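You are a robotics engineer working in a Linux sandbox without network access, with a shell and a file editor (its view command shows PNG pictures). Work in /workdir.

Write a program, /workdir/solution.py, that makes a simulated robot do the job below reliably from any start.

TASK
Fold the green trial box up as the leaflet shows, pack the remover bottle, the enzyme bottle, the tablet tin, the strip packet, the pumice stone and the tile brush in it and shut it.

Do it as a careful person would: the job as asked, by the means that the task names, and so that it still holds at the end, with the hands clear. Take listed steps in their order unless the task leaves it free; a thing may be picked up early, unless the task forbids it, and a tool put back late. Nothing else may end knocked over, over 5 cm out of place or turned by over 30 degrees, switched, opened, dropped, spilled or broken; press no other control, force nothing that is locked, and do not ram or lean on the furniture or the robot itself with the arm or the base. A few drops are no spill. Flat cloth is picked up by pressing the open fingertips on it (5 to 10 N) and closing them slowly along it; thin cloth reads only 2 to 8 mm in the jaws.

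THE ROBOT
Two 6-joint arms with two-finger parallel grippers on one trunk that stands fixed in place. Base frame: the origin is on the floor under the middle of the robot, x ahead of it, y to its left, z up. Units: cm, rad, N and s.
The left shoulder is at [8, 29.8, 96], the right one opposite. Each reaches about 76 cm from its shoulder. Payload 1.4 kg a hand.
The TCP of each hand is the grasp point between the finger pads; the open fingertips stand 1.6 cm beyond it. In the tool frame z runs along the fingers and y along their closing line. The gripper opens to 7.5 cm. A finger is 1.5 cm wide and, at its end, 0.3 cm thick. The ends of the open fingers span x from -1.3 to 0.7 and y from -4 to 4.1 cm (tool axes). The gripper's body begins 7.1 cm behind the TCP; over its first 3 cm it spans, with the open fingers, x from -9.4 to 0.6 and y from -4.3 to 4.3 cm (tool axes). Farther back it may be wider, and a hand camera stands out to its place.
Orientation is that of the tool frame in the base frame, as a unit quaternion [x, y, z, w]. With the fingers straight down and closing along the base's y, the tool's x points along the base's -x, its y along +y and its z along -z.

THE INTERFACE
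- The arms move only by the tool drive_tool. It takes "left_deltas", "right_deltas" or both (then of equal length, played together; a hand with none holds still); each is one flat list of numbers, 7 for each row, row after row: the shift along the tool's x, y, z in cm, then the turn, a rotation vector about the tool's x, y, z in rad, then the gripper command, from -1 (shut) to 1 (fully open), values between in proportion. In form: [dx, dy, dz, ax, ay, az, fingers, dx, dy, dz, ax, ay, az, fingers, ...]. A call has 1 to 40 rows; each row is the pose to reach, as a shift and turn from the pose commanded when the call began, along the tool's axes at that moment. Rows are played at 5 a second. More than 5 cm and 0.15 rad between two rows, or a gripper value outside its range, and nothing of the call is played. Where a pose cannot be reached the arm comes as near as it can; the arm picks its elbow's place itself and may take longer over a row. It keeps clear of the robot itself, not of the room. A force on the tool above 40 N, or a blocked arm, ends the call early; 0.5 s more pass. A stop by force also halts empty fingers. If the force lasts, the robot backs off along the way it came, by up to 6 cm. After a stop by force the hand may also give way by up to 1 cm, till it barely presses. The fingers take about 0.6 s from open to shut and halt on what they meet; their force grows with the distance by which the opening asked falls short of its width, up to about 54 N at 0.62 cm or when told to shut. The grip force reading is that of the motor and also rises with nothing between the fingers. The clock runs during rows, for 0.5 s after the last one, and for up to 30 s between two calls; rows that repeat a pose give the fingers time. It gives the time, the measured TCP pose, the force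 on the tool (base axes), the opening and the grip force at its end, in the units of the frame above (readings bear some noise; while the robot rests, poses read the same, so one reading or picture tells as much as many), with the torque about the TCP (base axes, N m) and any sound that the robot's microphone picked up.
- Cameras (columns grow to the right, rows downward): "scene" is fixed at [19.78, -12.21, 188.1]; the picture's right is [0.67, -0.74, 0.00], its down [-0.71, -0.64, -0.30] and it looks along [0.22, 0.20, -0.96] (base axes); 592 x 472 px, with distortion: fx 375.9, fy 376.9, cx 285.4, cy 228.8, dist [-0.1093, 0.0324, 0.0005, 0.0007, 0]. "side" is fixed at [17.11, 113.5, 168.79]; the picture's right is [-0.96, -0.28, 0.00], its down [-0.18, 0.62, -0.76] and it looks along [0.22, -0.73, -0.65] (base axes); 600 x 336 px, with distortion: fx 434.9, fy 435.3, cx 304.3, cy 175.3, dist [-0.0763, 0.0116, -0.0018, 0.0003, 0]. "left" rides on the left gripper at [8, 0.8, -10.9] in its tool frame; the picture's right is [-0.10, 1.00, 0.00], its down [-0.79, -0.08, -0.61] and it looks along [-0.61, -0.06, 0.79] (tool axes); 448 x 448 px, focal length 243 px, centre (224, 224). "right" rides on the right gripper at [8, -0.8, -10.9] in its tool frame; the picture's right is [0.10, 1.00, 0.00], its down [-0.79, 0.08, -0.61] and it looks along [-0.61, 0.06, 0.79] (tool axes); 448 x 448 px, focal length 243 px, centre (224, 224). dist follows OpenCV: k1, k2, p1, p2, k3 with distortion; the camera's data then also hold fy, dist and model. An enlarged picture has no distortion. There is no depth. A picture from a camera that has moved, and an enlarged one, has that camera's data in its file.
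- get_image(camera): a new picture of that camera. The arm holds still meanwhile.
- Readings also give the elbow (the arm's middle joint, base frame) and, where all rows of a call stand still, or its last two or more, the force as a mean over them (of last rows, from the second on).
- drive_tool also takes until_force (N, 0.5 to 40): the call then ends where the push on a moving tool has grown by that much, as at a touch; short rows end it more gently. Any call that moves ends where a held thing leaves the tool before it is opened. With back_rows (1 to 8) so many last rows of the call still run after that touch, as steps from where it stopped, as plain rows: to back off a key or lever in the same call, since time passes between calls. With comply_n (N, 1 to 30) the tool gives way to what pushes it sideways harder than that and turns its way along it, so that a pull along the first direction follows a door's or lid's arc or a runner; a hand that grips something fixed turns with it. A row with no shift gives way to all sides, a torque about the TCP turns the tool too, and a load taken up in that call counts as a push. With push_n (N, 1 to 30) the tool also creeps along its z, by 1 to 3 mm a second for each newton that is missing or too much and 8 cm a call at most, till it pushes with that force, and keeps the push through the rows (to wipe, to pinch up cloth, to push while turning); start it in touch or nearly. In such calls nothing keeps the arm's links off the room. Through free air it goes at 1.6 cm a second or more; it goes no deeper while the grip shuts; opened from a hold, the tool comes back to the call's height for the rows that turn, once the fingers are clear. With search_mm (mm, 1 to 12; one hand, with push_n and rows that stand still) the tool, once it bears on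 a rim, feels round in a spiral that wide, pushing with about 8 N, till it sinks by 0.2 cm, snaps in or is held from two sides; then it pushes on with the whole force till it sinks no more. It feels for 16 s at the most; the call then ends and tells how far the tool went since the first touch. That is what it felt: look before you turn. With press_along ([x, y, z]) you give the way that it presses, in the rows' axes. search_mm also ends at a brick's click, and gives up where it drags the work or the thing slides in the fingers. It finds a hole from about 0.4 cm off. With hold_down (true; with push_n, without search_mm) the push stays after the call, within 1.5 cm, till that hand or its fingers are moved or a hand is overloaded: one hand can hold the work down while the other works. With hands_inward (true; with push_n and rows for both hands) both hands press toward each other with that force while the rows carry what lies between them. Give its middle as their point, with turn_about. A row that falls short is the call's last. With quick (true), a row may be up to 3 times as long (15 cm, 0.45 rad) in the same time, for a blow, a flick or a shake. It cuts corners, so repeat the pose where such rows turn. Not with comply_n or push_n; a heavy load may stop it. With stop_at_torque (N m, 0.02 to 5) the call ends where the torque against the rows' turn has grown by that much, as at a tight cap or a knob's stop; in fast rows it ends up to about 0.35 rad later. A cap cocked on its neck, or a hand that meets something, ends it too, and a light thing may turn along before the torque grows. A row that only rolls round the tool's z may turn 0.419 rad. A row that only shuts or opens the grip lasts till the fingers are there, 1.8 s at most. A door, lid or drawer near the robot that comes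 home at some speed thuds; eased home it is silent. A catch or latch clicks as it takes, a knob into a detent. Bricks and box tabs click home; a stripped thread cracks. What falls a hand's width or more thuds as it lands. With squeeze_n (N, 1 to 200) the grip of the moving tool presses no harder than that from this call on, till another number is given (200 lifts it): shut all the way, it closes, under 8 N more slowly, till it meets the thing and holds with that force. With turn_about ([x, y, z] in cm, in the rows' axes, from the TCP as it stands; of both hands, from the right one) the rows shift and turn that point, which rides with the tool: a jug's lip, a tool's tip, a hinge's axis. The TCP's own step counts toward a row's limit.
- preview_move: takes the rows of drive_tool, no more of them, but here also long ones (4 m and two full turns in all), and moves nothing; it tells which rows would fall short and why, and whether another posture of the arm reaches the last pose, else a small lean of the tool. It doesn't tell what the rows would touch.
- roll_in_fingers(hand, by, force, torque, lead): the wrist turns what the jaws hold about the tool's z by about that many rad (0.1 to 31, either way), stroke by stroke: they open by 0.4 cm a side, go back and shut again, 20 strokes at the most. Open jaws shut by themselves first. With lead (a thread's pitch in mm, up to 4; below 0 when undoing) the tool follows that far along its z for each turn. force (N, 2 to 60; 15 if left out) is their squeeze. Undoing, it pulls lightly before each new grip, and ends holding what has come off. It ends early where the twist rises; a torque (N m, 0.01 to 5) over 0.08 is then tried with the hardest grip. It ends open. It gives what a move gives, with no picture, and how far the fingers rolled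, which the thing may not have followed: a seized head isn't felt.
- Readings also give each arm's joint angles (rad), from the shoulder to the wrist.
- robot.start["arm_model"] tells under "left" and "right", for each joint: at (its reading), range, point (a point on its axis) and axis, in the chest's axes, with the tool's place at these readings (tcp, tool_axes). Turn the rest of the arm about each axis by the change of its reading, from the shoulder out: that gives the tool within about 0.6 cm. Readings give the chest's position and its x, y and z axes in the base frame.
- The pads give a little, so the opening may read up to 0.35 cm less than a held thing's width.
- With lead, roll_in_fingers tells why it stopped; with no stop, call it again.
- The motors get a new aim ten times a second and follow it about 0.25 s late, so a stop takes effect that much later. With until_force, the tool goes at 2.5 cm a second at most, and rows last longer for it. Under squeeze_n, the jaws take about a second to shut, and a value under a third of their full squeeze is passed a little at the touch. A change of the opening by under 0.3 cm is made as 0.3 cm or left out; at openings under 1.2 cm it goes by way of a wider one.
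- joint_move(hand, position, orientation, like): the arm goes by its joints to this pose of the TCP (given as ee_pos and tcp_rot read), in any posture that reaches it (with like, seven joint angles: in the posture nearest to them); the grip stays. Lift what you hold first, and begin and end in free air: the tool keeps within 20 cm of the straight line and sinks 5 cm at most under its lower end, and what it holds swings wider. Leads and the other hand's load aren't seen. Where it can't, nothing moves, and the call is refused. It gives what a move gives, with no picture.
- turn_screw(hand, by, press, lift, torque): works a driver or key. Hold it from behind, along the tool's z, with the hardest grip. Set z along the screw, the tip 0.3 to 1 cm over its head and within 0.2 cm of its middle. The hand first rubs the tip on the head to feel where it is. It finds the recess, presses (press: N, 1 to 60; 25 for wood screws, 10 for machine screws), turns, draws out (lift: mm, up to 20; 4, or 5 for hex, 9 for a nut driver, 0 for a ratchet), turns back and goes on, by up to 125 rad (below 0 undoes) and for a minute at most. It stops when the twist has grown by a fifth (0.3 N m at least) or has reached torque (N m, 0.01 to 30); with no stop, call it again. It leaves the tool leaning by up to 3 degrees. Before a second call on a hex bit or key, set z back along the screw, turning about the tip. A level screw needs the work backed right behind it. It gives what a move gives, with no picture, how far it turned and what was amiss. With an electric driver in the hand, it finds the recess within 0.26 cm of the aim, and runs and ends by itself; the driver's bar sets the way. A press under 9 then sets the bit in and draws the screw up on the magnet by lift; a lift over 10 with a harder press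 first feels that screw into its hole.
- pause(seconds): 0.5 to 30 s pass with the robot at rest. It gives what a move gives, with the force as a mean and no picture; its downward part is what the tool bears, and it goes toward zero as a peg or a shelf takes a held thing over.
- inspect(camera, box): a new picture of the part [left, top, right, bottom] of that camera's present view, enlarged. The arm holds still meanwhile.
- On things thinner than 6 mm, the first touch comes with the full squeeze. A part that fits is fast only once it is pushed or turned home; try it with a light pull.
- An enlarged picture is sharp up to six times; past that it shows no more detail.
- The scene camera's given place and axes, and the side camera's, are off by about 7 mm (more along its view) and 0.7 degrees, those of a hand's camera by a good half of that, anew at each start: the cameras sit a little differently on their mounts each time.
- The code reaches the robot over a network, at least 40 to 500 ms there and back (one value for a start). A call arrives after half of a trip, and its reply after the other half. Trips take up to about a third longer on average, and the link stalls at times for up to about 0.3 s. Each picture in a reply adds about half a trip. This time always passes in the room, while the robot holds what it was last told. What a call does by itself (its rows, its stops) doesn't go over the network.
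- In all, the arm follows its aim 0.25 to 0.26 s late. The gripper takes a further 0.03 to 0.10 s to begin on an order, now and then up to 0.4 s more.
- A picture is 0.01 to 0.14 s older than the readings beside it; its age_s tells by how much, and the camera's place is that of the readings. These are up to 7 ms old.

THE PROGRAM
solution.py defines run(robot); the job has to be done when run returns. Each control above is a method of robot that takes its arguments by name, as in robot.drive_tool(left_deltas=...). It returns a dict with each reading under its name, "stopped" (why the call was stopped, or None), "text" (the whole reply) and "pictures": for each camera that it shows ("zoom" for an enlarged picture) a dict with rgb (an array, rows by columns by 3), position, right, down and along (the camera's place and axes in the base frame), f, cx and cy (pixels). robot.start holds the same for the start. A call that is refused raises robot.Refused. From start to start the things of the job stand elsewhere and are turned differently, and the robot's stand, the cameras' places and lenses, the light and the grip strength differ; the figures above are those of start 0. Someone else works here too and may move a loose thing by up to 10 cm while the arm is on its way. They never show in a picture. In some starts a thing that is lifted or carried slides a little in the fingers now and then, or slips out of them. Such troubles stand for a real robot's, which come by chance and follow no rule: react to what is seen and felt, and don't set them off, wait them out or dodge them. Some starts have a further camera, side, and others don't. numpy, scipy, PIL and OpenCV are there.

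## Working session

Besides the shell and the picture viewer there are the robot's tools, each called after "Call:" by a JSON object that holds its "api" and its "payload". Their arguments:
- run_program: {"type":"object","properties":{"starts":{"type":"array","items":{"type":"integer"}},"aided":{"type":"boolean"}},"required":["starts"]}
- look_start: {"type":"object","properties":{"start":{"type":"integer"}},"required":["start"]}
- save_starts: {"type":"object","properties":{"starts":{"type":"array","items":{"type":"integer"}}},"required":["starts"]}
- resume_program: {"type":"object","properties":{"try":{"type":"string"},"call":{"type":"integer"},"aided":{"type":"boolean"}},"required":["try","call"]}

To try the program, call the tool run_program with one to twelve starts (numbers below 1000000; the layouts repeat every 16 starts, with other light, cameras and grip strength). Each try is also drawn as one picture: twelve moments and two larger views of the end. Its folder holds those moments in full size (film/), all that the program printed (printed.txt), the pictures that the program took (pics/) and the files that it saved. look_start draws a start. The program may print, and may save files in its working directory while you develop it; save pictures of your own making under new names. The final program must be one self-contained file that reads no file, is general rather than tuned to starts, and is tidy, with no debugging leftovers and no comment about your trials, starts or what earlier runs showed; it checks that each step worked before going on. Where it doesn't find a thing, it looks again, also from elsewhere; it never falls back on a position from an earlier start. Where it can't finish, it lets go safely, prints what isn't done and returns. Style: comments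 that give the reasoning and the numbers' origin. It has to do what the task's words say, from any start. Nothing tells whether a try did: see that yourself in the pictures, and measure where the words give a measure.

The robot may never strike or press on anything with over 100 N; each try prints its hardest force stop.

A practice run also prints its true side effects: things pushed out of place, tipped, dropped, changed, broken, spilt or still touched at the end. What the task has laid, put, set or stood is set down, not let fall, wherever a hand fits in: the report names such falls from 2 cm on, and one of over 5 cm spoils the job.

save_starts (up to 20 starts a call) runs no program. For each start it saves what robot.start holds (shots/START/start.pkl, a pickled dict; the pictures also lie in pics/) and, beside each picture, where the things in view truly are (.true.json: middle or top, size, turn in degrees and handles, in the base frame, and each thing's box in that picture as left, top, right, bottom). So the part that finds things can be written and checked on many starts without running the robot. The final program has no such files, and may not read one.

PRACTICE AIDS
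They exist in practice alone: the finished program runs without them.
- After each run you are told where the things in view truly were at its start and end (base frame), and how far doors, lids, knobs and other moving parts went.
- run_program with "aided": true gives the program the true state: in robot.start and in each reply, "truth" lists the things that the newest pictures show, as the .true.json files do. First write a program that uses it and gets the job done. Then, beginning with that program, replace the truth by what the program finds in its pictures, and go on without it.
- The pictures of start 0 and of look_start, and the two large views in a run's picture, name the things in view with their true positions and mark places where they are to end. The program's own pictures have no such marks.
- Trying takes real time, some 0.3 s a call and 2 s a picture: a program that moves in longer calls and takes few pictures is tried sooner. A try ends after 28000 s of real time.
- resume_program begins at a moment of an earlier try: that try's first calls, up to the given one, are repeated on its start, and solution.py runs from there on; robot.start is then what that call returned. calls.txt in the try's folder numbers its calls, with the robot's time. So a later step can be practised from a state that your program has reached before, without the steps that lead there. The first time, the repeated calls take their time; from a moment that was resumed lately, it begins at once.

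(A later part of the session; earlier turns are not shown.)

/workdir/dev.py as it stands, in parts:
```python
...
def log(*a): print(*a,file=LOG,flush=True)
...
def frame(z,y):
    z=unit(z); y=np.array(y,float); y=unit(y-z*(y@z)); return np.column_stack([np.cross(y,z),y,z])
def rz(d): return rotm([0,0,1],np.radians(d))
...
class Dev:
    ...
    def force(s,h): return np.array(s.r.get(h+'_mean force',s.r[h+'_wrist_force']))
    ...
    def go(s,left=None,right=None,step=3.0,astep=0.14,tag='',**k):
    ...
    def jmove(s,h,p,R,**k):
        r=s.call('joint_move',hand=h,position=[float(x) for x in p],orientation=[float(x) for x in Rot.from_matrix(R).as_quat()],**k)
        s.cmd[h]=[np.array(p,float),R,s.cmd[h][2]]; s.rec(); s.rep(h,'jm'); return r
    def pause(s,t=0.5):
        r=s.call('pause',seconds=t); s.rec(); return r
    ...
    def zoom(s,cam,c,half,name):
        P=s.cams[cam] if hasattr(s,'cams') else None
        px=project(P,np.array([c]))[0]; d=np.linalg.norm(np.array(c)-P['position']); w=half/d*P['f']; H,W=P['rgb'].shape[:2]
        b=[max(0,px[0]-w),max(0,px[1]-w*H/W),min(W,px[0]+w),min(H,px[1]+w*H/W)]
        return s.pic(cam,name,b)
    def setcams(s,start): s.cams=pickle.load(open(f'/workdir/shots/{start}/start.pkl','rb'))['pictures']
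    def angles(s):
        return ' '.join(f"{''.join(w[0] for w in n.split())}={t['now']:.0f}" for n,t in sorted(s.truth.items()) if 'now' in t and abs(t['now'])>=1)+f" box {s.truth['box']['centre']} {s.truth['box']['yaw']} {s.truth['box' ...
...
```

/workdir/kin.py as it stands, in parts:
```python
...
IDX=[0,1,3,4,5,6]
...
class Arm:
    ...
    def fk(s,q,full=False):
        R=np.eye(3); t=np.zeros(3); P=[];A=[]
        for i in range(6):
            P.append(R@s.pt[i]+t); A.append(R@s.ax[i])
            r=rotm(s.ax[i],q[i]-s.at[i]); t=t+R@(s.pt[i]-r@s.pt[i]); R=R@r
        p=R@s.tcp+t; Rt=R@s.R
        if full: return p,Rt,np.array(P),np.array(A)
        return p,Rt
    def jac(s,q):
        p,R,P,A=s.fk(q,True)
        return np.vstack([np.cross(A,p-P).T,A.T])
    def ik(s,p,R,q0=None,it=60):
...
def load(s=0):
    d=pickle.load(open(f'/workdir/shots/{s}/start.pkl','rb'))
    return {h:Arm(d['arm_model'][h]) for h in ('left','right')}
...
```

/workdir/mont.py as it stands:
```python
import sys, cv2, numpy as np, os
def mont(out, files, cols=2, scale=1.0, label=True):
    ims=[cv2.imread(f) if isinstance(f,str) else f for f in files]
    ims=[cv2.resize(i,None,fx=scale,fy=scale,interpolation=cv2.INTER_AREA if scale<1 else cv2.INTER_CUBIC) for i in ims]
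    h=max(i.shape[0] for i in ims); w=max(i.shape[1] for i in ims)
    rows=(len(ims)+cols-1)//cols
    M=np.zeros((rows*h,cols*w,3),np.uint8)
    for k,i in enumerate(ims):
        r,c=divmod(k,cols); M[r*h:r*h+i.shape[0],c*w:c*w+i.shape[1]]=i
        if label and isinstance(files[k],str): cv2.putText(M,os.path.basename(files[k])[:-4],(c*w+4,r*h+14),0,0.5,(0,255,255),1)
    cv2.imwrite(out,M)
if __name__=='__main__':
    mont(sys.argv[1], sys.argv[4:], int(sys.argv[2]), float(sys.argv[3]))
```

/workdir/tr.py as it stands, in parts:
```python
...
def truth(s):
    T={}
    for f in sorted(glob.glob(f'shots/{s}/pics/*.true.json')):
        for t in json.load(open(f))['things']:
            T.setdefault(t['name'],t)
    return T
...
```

```bash
cd /workdir; R=$(ls -d runs/* | tail -1); cat $R/log.txt; rm v/a.png; python3 mont.py v/a.png 3 0.7 $R/a?.png $R/b?.png
```

```text
[1] jm l p [29.21 17.02 87.12] err [-0.36  0.61 -0.29] [1.6 2.1 1.5] F [ 1.2 -0.8  0.1] w 7.49
[2]  l p [29.9  16.61 77.76] err [0.33 0.2  0.35] [ 0.3 -0.6  0.7] F [ 0.4 -0.4  0.8] w 4.9
[3] z=1 tipz l p [30.03 16.48 76.87] err [0.46 0.07 0.46] [ 0.1 -0.8  0.6] F [0.4 0.1 1.1] w 4.9
[4] z=0.5 tipz l p [29.99 16.52 76.45] err [0.42 0.11 0.54] [ 0.2 -0.6  0.6] F [-0.6  1.6  5.1] w 4.9
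[5] z=0 tipz l p [29.99 16.53 76.39] err [0.42 0.12 0.98] [ 0.2 -0.7  0.7] F [-2.2  3.6 15.6] w 4.9
[6] z=-0.5 tipz l p [30.   16.53 76.31] err [0.43 0.12 1.4 ] [ 0.2 -0.7  0.7] F [-5.2  5.  26.4] w 4.9
[7] z=-1 tipz l p [29.83 16.59 76.05] err [0.26 0.18 1.64] [ 0.4 -0.   0.6] F [-6.7  6.9 33.2] w 4.9
[8] z=-1.5 tipz l p [30.   16.56 76.43] err [0.43 0.15 2.02] [ 0.2 -0.6  0.9] F [-7.5  7.  38.3] w 4.9
    ['stopped:stopped in row 3 (left hand): the force on the tool passed its limit at 43 N (the readings are from after the stop); the commanded pose is now the measured one', 'stops so far:1, the hardest at 43 N', 'stopped in row 3 (left hand):the force on the tool passed its limit at 43 N (the readings are from after the stop); the commanded pose is now the measured one'][ WARN:0@0.016] global loadsave.cpp:275 findDecoder imread_('runs/005_start4/a?.png'): can't open/read file: check file path/integrity
[ WARN:0@0.016] global loadsave.cpp:275 findDecoder imread_('runs/005_start4/b?.png'): can't open/read file: check file path/integrity
Traceback (most recent call last):
  File "/workdir/mont.py", line 13, in <module>
    mont(sys.argv[1], sys.argv[4:], int(sys.argv[2]), float(sys.argv[3]))
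    ~~~~^^^^^^^^^^^^^^^^^^^^^^^^^^^^^^^^^^^^^^^^^^^^^^^^^^^^^^^^^^^^^^^^^
  File "/workdir/mont.py", line 4, in mont
    ims=[cv2.resize(i,None,fx=scale,fy=scale,interpolation=cv2.INTER_AREA if scale<1 else cv2.INTER_CUBIC) for i in ims]
         ~~~~~~~~~~^^^^^^^^^^^^^^^^^^^^^^^^^^^^^^^^^^^^^^^^^^^^^^^^^^^^^^^^^^^^^^^^^^^^^^^^^^^^^^^^^^^^^^^
cv2.error: OpenCV(4.12.0) /io/opencv/modules/imgproc/src/resize.cpp:4208: error: (-215:Assertion failed) !ssize.empty() in function 'resize'
```

View /workdir/v/a.png

```text
The path /workdir/v/a.png does not exist. Please provide a valid path.
```

```bash
cd /workdir; cat > solution.py <<'E'
import sys; sys.path.insert(0,'/workdir')
from dev import *
def run(robot):
    D=Dev(robot); D.setcams(4)
    b=D.truth['box']; C=np.array([*b['centre'][:2],74.]); B=rz(b['yaw'])
    W=lambda u,v,z: C+B@np.array([u,v,z])
    RH=B@frame([0.4,0.5,-1],[-1,1,0])
    tip=lambda p,R,off=(0,0,1.6): p-R@np.array(off)
    D.jmove('right',tip(W(-2,-5,12),RH),RH)
    D.go(right=[(tip(W(-2,-5,2),RH),RH,-1),(None,None,None,3)])
    for z in (1,0.5,0):
        D.go(right=[(tip(W(-2,-5,z),RH),),(None,None,None,3)],tag=f'z={z} tipz')
    RR=B@frame([0,-0.15,-1],[1,0,0])
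    off=(0,3.75,1.6); v=5
    D.jmove('left',tip(W(17.5,v,12),RR,off),RR)
    D.go(left=[(tip(W(17.5,v,2),RR,off),),(None,None,None,3)])
    for z in (1,0.5,0.2):
        D.go(left=[(tip(W(17.5,v,z),RR,off),),(None,None,None,3)],tag=f'z={z}')
    D.zoom('scene',W(13,v,1),10,'a0')
    for u in (16.5,15.5,15,14.5,14):
        D.go(left=[(tip(W(u,v,0.2),RR,off),),(None,None,None,3)],tag=f'u={u}'); log(D.angles())
    D.zoom('scene',W(13,v,1),10,'a1')
    for i,(u,z) in enumerate([(14,0.7),(14,1.5),(13.5,2.5),(12,3),(10,3),(9,3),(8,3),(7,3),(12,4),(14,8)]):
        D.go(left=[(tip(W(u,v,z),RR,off),),(None,None,None,3)],step=0.5,tag=f'u={u} z={z}')
        if i in (1,4,7,9): D.zoom('scene',W(13,v,1),15,f'b{i}')
        log(D.angles())
E
```

```text
(no output)
```

Call:
{"api": "run_program", "payload": {"starts": [4], "aided": true}}

```text
start 4: the program ran to its end; ended at 47 s after 31 calls; force stops 0; side effects: none; picture: runs/006_start4/film.png
truly, at the start (base frame, cm): green trial box middle [29.5, 9.7, 74.1], turned -3.0 degrees; remover bottle middle [25.9, -16.3, 75.1], turned -43.0 degrees; green trial box inside top [29.6, 9.8, 74.3], turned -3.0 degrees; enzyme bottle middle [35.2, -28.6, 75.1], turned -17.0 degrees; tablet tin middle [46.0, -23.8, 75.1], turned 109.0 degrees; strip packet middle [23.5, 53.5, 75.0], turned 143.0 degrees; pumice stone middle [53.2, 49.1, 75.1], turned 81.0 degrees; tile brush middle [48.2, 39.6, 75.1], turned -46.0 degrees; green trial box lid flap middle [31.1, 43.6, 74.1], turned to 0.0 degrees (shut 90.0, open 0.0); green trial box left lid wing middle [18.8, 33.7, 74.1], turned to 0.0 degrees (shut 90.0, open 0.0); green trial box lid middle [30.6, 32.8, 74.1], turned to 0.0 degrees (shut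 90.0, open 0.0); green trial box right lid wing middle [42.4, 32.6, 74.1], turned to 0.0 degrees (shut 90.0, open 0.0); green trial box left back ear middle [17.3, 22.0, 74.1], turned to 0.0 degrees (shut 90.0, open 0.0); green trial box inner wall middle [28.8, -8.1, 74.1], turned to -0.0 degrees (shut 90.0, open 0.0); green trial box back wall middle [30.1, 21.5, 74.1], turned to -0.0 degrees (shut 90.0, open 0.0); green trial box wall top middle [28.9, -5.1, 74.1], turned to -0.0 degrees (shut 90.0, open 0.0)
truly, at the end (base frame, cm): green trial box middle [29.5, 9.7, 74.1], turned -3.0 degrees; remover bottle middle [25.9, -16.3, 75.1], turned -43.0 degrees; green trial box inside top [29.5, 9.9, 74.3], turned -3.0 degrees; enzyme bottle middle [35.2, -28.6, 75.1], turned -17.0 degrees; tablet tin middle [46.0, -23.8, 75.1], turned 109.0 degrees; strip packet middle [23.5, 53.5, 75.0], turned 143.0 degrees; pumice stone middle [53.2, 49.1, 75.1], turned 81.0 degrees; tile brush middle [48.2, 39.6, 75.1], turned -46.0 degrees; green trial box front wall middle [29.0, -2.1, 74.2], turned to 0.0 degrees (shut 90.0, open 0.0); green trial box wall top middle [28.8, -5.1, 74.2], turned to -0.0 degrees (shut 90.0, open 0.0); green trial box right side middle [42.3, 9.1, 74.2], turned to 0.0 degrees (shut 90.0, open 0.0); green trial box right back ear middle [42.8, 20.9, 74.2], turned to 0.0 degrees (shut 90.0, open 0.0); green trial box inner wall middle [28.7, -8.0, 74.2], turned to -0.0 degrees (shut 90.0, open 0.0); green trial box left side middle [16.7, 10.3, 74.1], turned to 0.0 degrees (shut 90.0, open 0.0); green trial box back wall middle [30.0, 21.5, 74.2], turned to 0.0 degrees (shut 90.0, open 0.0); green trial box right front ear middle [41.8, -2.6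, 74.2], turned to -0.0 degrees (shut 90.0, open 0.0)
truly, parts that move: green trial box lid flap turns from 90 (shut) to 0 (open) degrees: 0 at the start, 0 to 0 on the way, 0 at the end; green trial box left lid wing turns from 90 (shut) to 0 (open) degrees: 0 at the start, 0 to 0 on the way, 0 at the end; green trial box lid turns from 90 (shut) to 0 (open) degrees: 0 at the start, 0 to 0 on the way, 0 at the end; green trial box right lid wing turns from 90 (shut) to 0 (open) degrees: 0 at the start, 0 to 0 on the way, 0 at the end; green trial box left back ear turns from 90 (shut) to 0 (open) degrees: 0 at the start, 0 to 0 on the way, 0 at the end; green trial box inner wall turns from 90 (shut) to 0 (open) degrees: -0 at the start, -0 to -0 on the way, -0 at the end; green trial box back wall turns from 90 (shut) to 0 (open) degrees: -0 at the start, -0 to -0 on the way, 0 at the end; green trial box wall top turns from 90 (shut) to 0 (open) degrees: -0 at the start, -0 to -0 on the way, -0 at the end
```

```bash
cd /workdir; R=$(ls -d runs/* | tail -1); cat $R/log.txt; rm -f v/a.png; python3 mont.py v/a.png 3 0.7 $R/a?.png $R/b?.png 2>&1 | tail -1
```

```text
[1] jm r p [26.06  3.86 86.46] err [-0.61 -0.31 -0.89] [-2.5  1.9  1.9] F [1.3 1.8 0.3] w 7.49
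[2]  r p [26.36  4.38 81.89] err [-0.31  0.21  4.54] [-0.4  0.4  1. ] F [-0.5  0.   1.4] w 0.0
    ["right hand out of reach, approached as far as the arm can:row 3 (row 3: the arm would meet the robot's body; short by 1.6 cm and 0.0 rad)"]
[3] z=1 tipz r p [26.5   4.6  82.02] err [-0.17  0.43  5.67] [0.2 0.1 1. ] F [0.1 0.3 0.6] w 0.0
    ["right hand out of reach, approached as far as the arm can:row 1 (row 1: the arm would meet the robot's body; short by 1.0 cm and 0.0 rad)"]
[4] z=0.5 tipz r p [26.5   4.59 82.01] err [-0.17  0.42  6.16] [0.2 0.1 1. ] F [-0.8 -0.2  0.5] w 0.0
    ["right hand out of reach, approached as far as the arm can:row 1 (row 1: the arm would meet the robot's body; short by 0.4 cm and 0.0 rad)"]
[5] z=0 tipz r p [26.5   4.58 82.  ] err [-0.17  0.41  6.65] [0.1 0.1 1. ] F [-0.2 -0.2  0.4] w 0.0
    ["right hand out of reach, approached as far as the arm can:row 1 (row 1: the arm would meet the robot's body; short by 0.5 cm and 0.0 rad)"]
[6] jm l p [42.52 14.37 87.81] err [-0.99  0.16  0.23] [0.8 1.1 0.7] F [-2.6  1.1  0.6] w 7.49
[7]  l p [43.61 13.85 78.54] err [ 0.1  -0.36  0.96] [-0.3 -1.   0.1] F [ 0.2 -0.   0.9] w 7.49
[8] z=1 l p [43.82 13.75 77.64] err [ 0.31 -0.46  1.06] [-0.3 -1.3  0.1] F [ 0.2 -0.3  0.9] w 7.49
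[9] z=0.5 l p [43.93 13.73 77.2 ] err [ 0.42 -0.48  1.12] [-0.4 -1.3  0.1] F [-0.1 -0.2  0.9] w 7.49
[10] z=0.2 l p [43.96 13.71 77.  ] err [ 0.45 -0.5   1.22] [-0.4 -1.5  0. ] F [-0.1 -0.5  0.7] w 7.49
[12] u=16.5 l p [42.59 14.23 75.94] err [ 0.08 -0.03  0.16] [ 0.3 -0.1 -0.1] F [ 1.1 -0.4  0.1] w 7.49
 box [29.5, 9.7, 74.1] -3.0 0
[13] u=15.5 l p [42.33 14.24 75.85] err [ 0.82 -0.08  0.07] [-0.2 -1.  -0.2] F [ 3.  -1.4  2.2] w 7.49
 box [29.5, 9.7, 74.1] -3.0 0
[14] u=15 l p [42.27 14.21 75.9 ] err [ 1.26 -0.13  0.12] [-0.5 -1.8 -0.2] F [ 3.1 -1.   2.3] w 7.49
 box [29.5, 9.7, 74.1] -3.0 0
[15] u=14.5 l p [42.18 14.24 75.96] err [ 1.67 -0.13  0.18] [-1.  -2.5 -0.2] F [ 3.3 -0.8  2.1] w 7.49
 box [29.5, 9.7, 74.1] -3.0 0
[16] u=14 l p [41.94 14.22 76.  ] err [ 1.93 -0.17  0.22] [-0.8 -3.  -0.4] F [ 4.1 -0.5  2.2] w 7.49
 box [29.5, 9.7, 74.1] -3.0 0
[18] u=14 z=0.7 l p [41.6  14.27 76.  ] err [ 1.59 -0.12 -0.28] [-0.6 -2.7 -0.3] F [ 3.1 -0.6  1.3] w 7.49
 box [29.5, 9.7, 74.1] -3.0 0
[19] u=14 z=1.5 l p [40.38 14.86 76.26] err [ 0.37  0.47 -0.82] [ 0.7 -0.  -0.1] F [ 1.6 -0.2 -0.9] w 7.49
 box [29.5, 9.7, 74.1] -3.0 0
[21] u=13.5 z=2.5 l p [39.97 14.78 77.35] err [ 0.46  0.36 -0.73] [ 0.5 -0.2 -0.1] F [ 2.  -0.6 -1.1] w 7.49
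 box [29.5, 9.7, 74.1] -3.0 0
[22] u=12 z=3 l p [38.23 14.94 77.88] err [ 0.22  0.44 -0.7 ] [ 0.9  0.6 -0. ] F [ 1.7 -0.6 -0.4] w 7.49
 box [29.5, 9.7, 74.1] -3.0 0
[23] u=10 z=3 l p [35.93 15.13 77.87] err [-0.09  0.53 -0.71] [ 1.   1.  -0.2] F [ 1.6 -0.2 -0.6] w 7.49
 box [29.5, 9.7, 74.1] -3.0 0
[25] u=9 z=3 l p [35.   15.03 77.88] err [-0.02  0.37 -0.7 ] [ 0.8  1.  -0.2] F [ 1.7 -0.5 -0.7] w 7.49
 box [29.5, 9.7, 74.1] -3.0 0
[26] u=8 z=3 l p [34.06 15.1  78.11] err [ 0.04  0.39 -0.47] [ 0.8  0.9 -0.2] F [ 1.7 -0.3 -0.5] w 7.49
 box [29.5, 9.7, 74.1] -3.0 0
[27] u=7 z=3 l p [33.07 15.13 78.04] err [ 0.05  0.37 -0.54] [ 0.8  0.9 -0.2] F [ 1.3 -0.7 -0.5] w 7.49
 box [29.5, 9.7, 74.1] -3.0 0
[29] u=12 z=4 l p [37.85 14.29 79.9 ] err [-0.16 -0.21  0.32] [-0.1 -0.9  0.1] F [-1.9  0.5  0.3] w 7.49
 box [29.5, 9.7, 74.1] -3.0 0
[30] u=14 z=8 l p [39.44 14.52 83.17] err [-0.57  0.13 -0.41] [0.6 0.1 0.1] F [-1.2  0.4 -0.2] w 7.49
 box [29.5, 9.7, 74.1] -3.0 0
```

View /workdir/v/a.png

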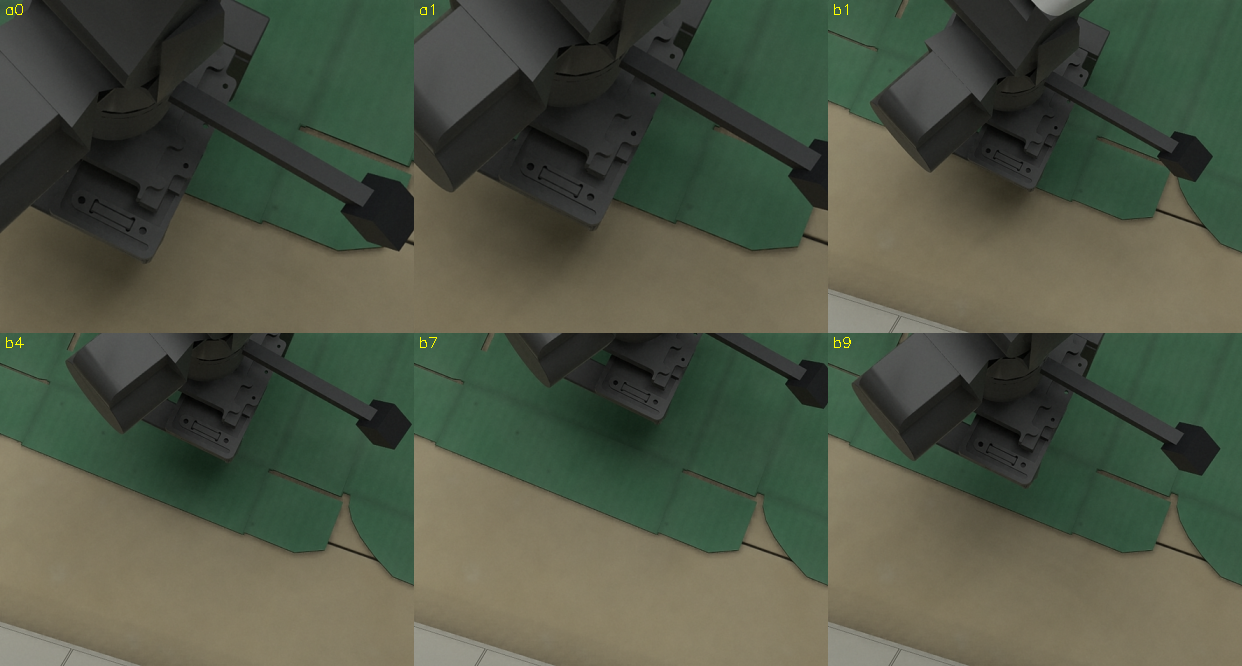

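```bash
cd /workdir; cat > solution.py <<'E'
import sys; sys.path.insert(0,'/workdir')
from dev import *
def run(robot):
    D=Dev(robot); rng=np.random.default_rng(1); out=[]
    base={'left':np.array([-0.1,0.55,1.45,1.0,1.57,0.]),'right':np.array([-0.1,0.55,1.45,1.0,1.57,0.])}
    q={}
    for h in base:
        p,R=D.arm[h].fk(base[h]); D.jmove(h,p,R); q[h]=base[h].copy()
    for i in range(50):
        way={}; big=i%10<6
        for h in base:
            q1=base[h]+rng.uniform(-1,1,6)*[.25,.15,.15,.3,.4,.6] if big else q[h]+rng.uniform(-1,1,6)*0.03
            n=rng.choice([8,16]) if big else 2
            n=8 if big and i%2 else 16 if big else 2
            way[h]=[D.arm[h].fk(q[h]+(q1-q[h])*k/n) for k in range(1,n+1)]; out.append([h,q[h].copy(),q1,n]); q[h]=q1
        D.go(**way,step=5,astep=0.15)
        for k,h in enumerate(base): out[k-2]+=[D.q(h),D.force(h)]
        D.pause(0.5)
        for k,h in enumerate(base): out[k-2]+=[D.q(h),D.force(h)]
    pickle.dump(out,open('id.pkl','wb'))
E
cat > fr.py <<'E'
import pickle,sys,numpy as np
np.set_printoptions(precision=0,suppress=True,linewidth=200)
O=pickle.load(open(sys.argv[1]+'/id.pkl','rb'))
for h in ('left','right'):
    o=[x for x in O if x[0]==h]
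    if h=='left':
      for x in o[:20]: print(x[3],(1000*(x[2]-x[1])).round(),(1000*(x[4]-x[2])).round(),(1000*(x[6]-x[2])).round())
    b=[x for x in o if x[3]>2]
    for j in range(6):
        d=np.array([x[2][j]-x[1][j] for x in b]); e=np.array([x[6][j]-x[2][j] for x in b])*1000; m=np.abs(d)>0.05
        print(h,j,'pos %.1f +- %.1f'%(e[m&(d>0)].mean(),e[m&(d>0)].std()),'neg %.1f +- %.1f'%(e[m&(d<0)].mean(),e[m&(d<0)].std()))
E
```

```text
(no output)
```

Call:
{"api": "run_program", "payload": {"starts": [11]}}

```text
start 11: the program ran to its end; ended at 183 s after 102 calls; force stops 0; side effects: none; picture: runs/007_start11/film.png
truly, at the start (base frame, cm): green trial box middle [52.8, 3.5, 74.1], turned 22.0 degrees; remover bottle middle [36.5, -21.3, 75.1], turned 127.0 degrees; green trial box inside top [52.7, 3.6, 74.3], turned 22.0 degrees; enzyme bottle middle [50.0, -33.0, 75.1], turned 62.0 degrees; tablet tin middle [64.7, -21.1, 75.1], turned 88.0 degrees; strip packet middle [54.2, 55.2, 75.0], turned -159.0 degrees; pumice stone middle [42.2, 53.1, 75.1], turned 152.0 degrees; tile brush middle [64.5, 31.3, 75.1], turned -6.0 degrees; green trial box lid flap middle [40.0, 34.9, 74.1], turned to 0.0 degrees (shut 90.0, open 0.0); green trial box left lid wing middle [33.0, 20.8, 74.1], turned to 0.0 degrees (shut 90.0, open 0.0); green trial box lid middle [44.0, 24.9, 74.1], turned to 0.0 degrees (shut 90.0, open 0.0); green trial box left front ear middle [45.4, -12.2, 74.1], turned to -0.0 degrees (shut 90.0, open 0.0); green trial box right lid wing middle [54.8, 29.7, 74.1], turned to 0.0 degrees (shut 90.0, open 0.0)
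truly, at the end (base frame, cm): green trial box middle [52.8, 3.5, 74.1], turned 22.0 degrees; remover bottle middle [36.5, -21.3, 75.1], turned 127.0 degrees; green trial box inside top [52.7, 3.6, 74.3], turned 22.0 degrees; enzyme bottle middle [50.0, -33.0, 75.1], turned 62.0 degrees; tablet tin middle [64.7, -21.1, 75.1], turned 88.0 degrees; strip packet middle [54.2, 55.2, 75.0], turned -159.0 degrees; pumice stone middle [42.2, 53.1, 75.1], turned 152.0 degrees; tile brush middle [64.5, 31.3, 75.1], turned -6.0 degrees; green trial box lid flap middle [40.0, 34.9, 74.1], turned to 0.0 degrees (shut 90.0, open 0.0); green trial box lid middle [44.0, 24.9, 74.1], turned to 0.0 degrees (shut 90.0, open 0.0); green trial box right lid wing middle [54.8, 29.7, 74.1], turned to 0.0 degrees (shut 90.0, open 0.0); green trial box left front ear middle [45.4, -12.2, 74.1], turned to -0.0 degrees (shut 90.0, open 0.0); green trial box left lid wing middle [33.0, 20.8, 74.1], turned to 0.0 degrees (shut 90.0, open 0.0); green trial box back wall middle [48.3, 14.4, 74.1], turned to -0.0 degrees (shut 90.0, open 0.0); green trial box inner wall middle [59.5, -13.0, 74.1], turned to -0.0 degrees (shut 90.0, open 0.0); green trial box right back ear middle [60.2, 19.2, 74.1], turned to 0.0 degrees (shut 90.0, open 0.0)
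truly, parts that move: green trial box lid flap turns from 90 (shut) to 0 (open) degrees: 0 at the start, 0 to 0 on the way, 0 at the end; green trial box left lid wing turns from 90 (shut) to 0 (open) degrees: 0 at the start, 0 to 0 on the way, 0 at the end; green trial box lid turns from 90 (shut) to 0 (open) degrees: 0 at the start, 0 to 0 on the way, 0 at the end; green trial box left front ear turns from 90 (shut) to 0 (open) degrees: -0 at the start, -0 to -0 on the way, -0 at the end; green trial box right lid wing turns from 90 (shut) to 0 (open) degrees: 0 at the start, 0 to 0 on the way, 0 at the end; green trial box back wall turns from 90 (shut) to 0 (open) degrees: -0 at the start, -0 to -0 on the way, -0 at the end; green trial box right back ear turns from 90 (shut) to 0 (open) degrees: 0 at the start, 0 to 0 on the way, 0 at the end; green trial box left back ear turns from 90 (shut) to 0 (open) degrees: 0 at the start, 0 to 0 on the way, 0 at the end
```

```bash
cd /workdir; R=$(ls -d runs/* | tail -1); grep -c "reach" $R/log.txt; python3 fr.py $R
```

```text
0
16 [   6.  135. -107.  269. -151.  -92.] [  0. -24.  24. -19.  16.  17.] [  1. -20.  20. -12.  14.  13.]
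8 [ 138. -194.   93. -489.   73. -264.] [ -7.  29. -15.  28. -15.  21.] [ -7.  29. -15.  19. -14.  14.]
16 [-124.   -8.  -88.  502.   90. -105.] [  6.  28.  26. -22. -16.  14.] [  6.  28.  26. -18. -14.  12.]
8 [-239.  109.  208. -226. -205.  869.] [  8. -18. -17.  16.  20. -19.] [  7. -18. -10.  10.  15. -12.]
16 [  65.   48. -198. -307.  476.   26.] [ -6. -27.  25.  15. -18. -13.] [ -6. -27.  25.  15. -14. -13.]
8 [  45. -176.  134.  434.   87. -853.] [ -6.  27. -12. -17. -16.  21.] [ -6.  27. -12. -12. -16.  14.]
2 [ 20.  23.  10. -15.  16. -17.] [ -6.   4. -19.   1. -20.  16.] [ -6.   4. -19.   0. -18.  15.]
2 [ 11. -19.  -6. -30. -14.  -5.] [ -7.  24. -13.  23.  -4.  13.] [ -7.  24. -13.  21.  -4.  13.]
2 [ 22.   8.  19.  -9.   3. -18.] [ -6.  16. -15.  12.  -6.  18.] [ -6.  16. -13.  11.  -6.  11.]
2 [ 12. -22.  -7.  -5.  10.  -3.] [ -8.  33.  -7.  14. -16.  13.] [ -6.  29.  -7.  14. -14.  13.]
16 [-151.    7. -121. -235. -535.  554.] [  7.  21.  18.  18.  18. -20.] [  7.  21.  18.  16.  15. -15.]
8 [ 195.  -38.   61.  -61. -144.  -85.] [ -5.  33. -19.  18.  17.  19.] [ -5.  33. -18.  17.  12.  12.]
16 [-103.  231. -109.  312.   44. -136.] [  7. -19.  17. -13. -11.  19.] [  7. -19.  17.  -9.  -9.  17.]
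8 [   7. -135.  245. -319.  640.  439.] [  2.  29. -15.  22. -32. -31.] [  1.  29. -15.  15. -15. -13.]
16 [ 331.  -33.  -58.  145. -623.  176.] [ -5.  31.  17. -11.  21. -15.] [ -5.  31.  17. -10.  12. -13.]
8 [-171.   23.    4. -250.  190. -640.] [  5.   8.  13.  26. -16.  37.] [ 4.  8. 11. 22. -9. 16.]
2 [ 22.  14.   6. -13.  17. -15.] [ -8.  -6.   5.  18. -12.  15.] [ -6.  -6.   5.  18. -12.  10.]
2 [-28. -19.  10.   4. -20.  27.] [  8.  13.  -6.  14.   7. -13.] [  6.  13.  -6.  12.   7. -13.]
2 [-27. -20. -18.   2.  -3.  27.] [  5.  31.  13.   9.  10. -15.] [  5.  31.  12.   9.  10. -12.]
2 [-23.  -8. -24.   6. -14. -14.] [ 5. 32. 16.  3. 13.  1.] [ 5. 32. 16.  3. 11.  1.]
left 0 pos -4.9 +- 2.0 neg 5.7 +- 1.3
left 1 pos -19.3 +- 2.5 neg 28.3 +- 1.2
left 2 pos -14.3 +- 2.4 neg 19.8 +- 4.3
left 3 pos -12.0 +- 3.3 neg 15.9 +- 3.4
left 4 pos -12.3 +- 3.3 neg 13.4 +- 2.0
left 5 pos -14.1 +- 2.4 neg 14.2 +- 2.3
right 0 pos -7.3 +- 1.6 neg 7.8 +- 1.5
right 1 pos -22.3 +- 2.2 neg 32.0 +- 3.6
right 2 pos -13.3 +- 2.1 neg 17.5 +- 4.3
right 3 pos -15.6 +- 2.0 neg 16.6 +- 4.7
right 4 pos -13.3 +- 2.6 neg 14.0 +- 3.9
right 5 pos -11.4 +- 1.3 neg 10.7 +- 1.6
```

```bash
cd /workdir; cat > ol.py <<'E'
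import cv2,numpy as np
im=cv2.imread('v/rect.png').astype(float)
im=cv2.GaussianBlur(im,(0,0),1.0)
g=(im[...,1]-im[...,2])/(im[...,1]+im[...,2]+1)
m=(g>0.045).astype(np.uint8)
cs,h=cv2.findContours(m,cv2.RETR_CCOMP,cv2.CHAIN_APPROX_NONE)
c=max(cs,key=cv2.contourArea)
# align using the two side edges
P=c[:,0].astype(float)
top=P[(P[:,0]>590)&(P[:,0]<920)&(P[:,1]<100)]; bot=P[(P[:,0]>590)&(P[:,0]<920)&(P[:,1]>650)]
a=np.polyfit(top[:,0],top[:,1],1); b=np.polyfit(bot[:,0],bot[:,1],1); mid=(a+b)/2; print(a,b)
th=np.arctan(mid[0]); o=np.array([756.5,np.polyval(mid,756.5)])
def uv(p):
    d=p-o; return np.stack([-(-d[...,0]*np.sin(th)+d[...,1]*np.cos(th)),-(d[...,0]*np.cos(th)+d[...,1]*np.sin(th))],-1)/20
np.set_printoptions(precision=2,suppress=True,linewidth=200)
print(' '.join(str(x) for x in uv(cv2.approxPolyDP(c,1.6,True)[:,0].astype(float))))
for k in cs:
    if 200<cv2.contourArea(k)<1500:
        x=uv(k[:,0].astype(float))
        if x[:,1].max()<0: print(x.min(0),x.max(0))
E
python3 ol.py
cat > st.py <<'E'
import pickle,numpy as np
from kin import *
np.set_printoptions(precision=3,suppress=True,linewidth=200)
A=load(0)
for run,h,ks in (('005_start4','left',range(2,7)),('006_start4','left',range(9,20))):
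  H=pickle.load(open(f'runs/{run}/hist.pkl','rb'))
  for k in ks:
    e=H[k]; r=e['r']; q=np.array(r[h+'_joint angles'])[IDX]; qc,_=A[h].ik(e['cmd'][h][0],e['cmd'][h][1],q)
    J=A[h].jac(q); F=np.array(r.get(h+'_mean force',r[h+'_wrist_force'])); M=np.array(r[h+'_moment'])
    print(k+1,(q-qc)*1000//1,J[:3].T@F/100+J[3:].T@M)
E
python3 st.py
```

```text
[-2.24829659e-03  6.84786189e+01] [-4.07739640e-04  6.79025169e+02]
[  9.46 -19.94] [  9.77 -14.54] [  9.92 -14.34] [ 10.17 -14.29] [ 10.27 -13.79] [ 10.42 -13.84] [ 10.57 -14.59] [ 14.17 -14.54] [ 15.12 -12.65] [15.13 -8.8 ] [15.33 -8.55] [15.3  8.7] [15.1   9.05] [15.1  12.85] [14.11 14.76] [10.51 14.76] [10.41 14.56] [10.45 10.11] [10.35  9.86] [10.45  9.16] [10.35  8.96] [10.2   8.96] [10.05  9.61] [10.06 14.36] [ 9.61 14.71] [ 9.76 15.16] [10.46 15.31] [11.41 15.91] [12.21 16.81] [13.11 18.16] [14.06 20.06] [14.03 29.26] [ 9.68 31.06] [ 9.63 31.66] [ 9.18 31.76] [ 9.03 31.91] [ 7.89 36.11] [ 5.84 36.12] [ 5.64 36.22] [ 5.44 36.12] [-6.71 36.13] [-14.23  21.29] [-14.08  20.99] [-14.09  19.89] [-13.24  18.14] [-12.39  16.84] [-11.34  15.74] [-10.54  15.24] [-9.89 15.09] [-9.74 14.94] [-9.74 14.59] [-10.09  14.39] [-10.14  14.14] [-10.1    9.14] [-10.3    8.84] [-10.5    8.94] [-10.54  14.64] [-14.14  14.64] [-14.89  13.29] [-15.2  12.5] [-15.1    9.05] [-15.3   8.7] [-15.27  -8.45] [-15.07  -8.9 ] [-15.08 -12.7 ] [-14.63 -13.51] [-14.58 -13.86] [-14.03 -14.66] [-10.48 -14.66] [-10.43 -13.36] [-10.23 -13.16] [-10.18 -14.31] [ -9.73 -14.56] [ -9.49 -19.51] [ -9.34 -20.06] [ -7.29 -20.07] [ -7.04 -20.32] [ -6.79 -20.37] [ -4.04 -20.32] [ -3.69 -20.02] [  3.81 -19.98] [  4.16 -20.28] [  6.96 -20.28] [  7.36 -19.98]
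[  0.05 -26.13] [  4.3  -24.98]
[-10.43 -11.21] [-10.07  -8.86]
[-7.42 -8.72] [-3.72 -8.17]
[ 3.73 -8.68] [ 7.43 -8.13]
3 [ -3. -16.  -6.   8.  10.   3.] [-0.074 -0.305 -0.324 -0.11   0.057 -0.015]
4 [ -5. -22. -10.  22.  10.   3.] [-0.246 -0.88  -0.271  0.12   0.083  0.003]
5 [ -5. -43. -14.  45.  10.   3.] [-0.48  -2.853 -0.998  0.201  0.032  0.051]
6 [ -5. -65. -17.  70.  10.   3.] [-0.361 -4.66  -1.309  0.523 -0.31   0.2  ]
7 [ -3. -79. -19.  96.  10.   5.] [-0.552 -5.681 -1.251  0.86  -0.322  0.261]
10 [  7. -28.  -6.   5.   4.   9.] [ 0.184 -0.254 -0.154 -0.002 -0.067  0.016]
11 [  7. -28.  -6.   5.   4.   9.] [ 0.184 -0.254 -0.154 -0.002 -0.067  0.016]
12 [ 1.  0. -9.  9.  4.  0.] [ 0.018 -0.274 -0.481 -0.29   0.014 -0.069]
13 [ -5.  10. -22.  -3.   3. -10.] [ 0.05  -1.346 -1.618 -0.678  0.008 -0.116]
14 [-10.  10. -24. -17.   3. -15.] [-0.084 -1.366 -1.621 -0.662  0.092 -0.181]
15 [-14.  10. -26. -29.   3. -18.] [-0.21  -1.372 -1.675 -0.734  0.117 -0.174]
16 [-13.   9. -29. -34.   9. -22.] [-0.415 -1.507 -1.94  -0.883  0.235 -0.221]
17 [-13.   9. -29. -34.   9. -22.] [-0.415 -1.507 -1.94  -0.883  0.235 -0.221]
18 [-12.  18. -19. -44.   9. -19.] [-0.242 -1.062 -1.46  -0.72   0.169 -0.166]
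19 [-10.  26.  -6. -15.   9. -13.] [-0.19  -0.017 -0.47  -0.41   0.143 -0.069]
20 [-10.  26.  -6. -15.   9. -13.] [-0.19  -0.017 -0.47  -0.41   0.143 -0.069]
```

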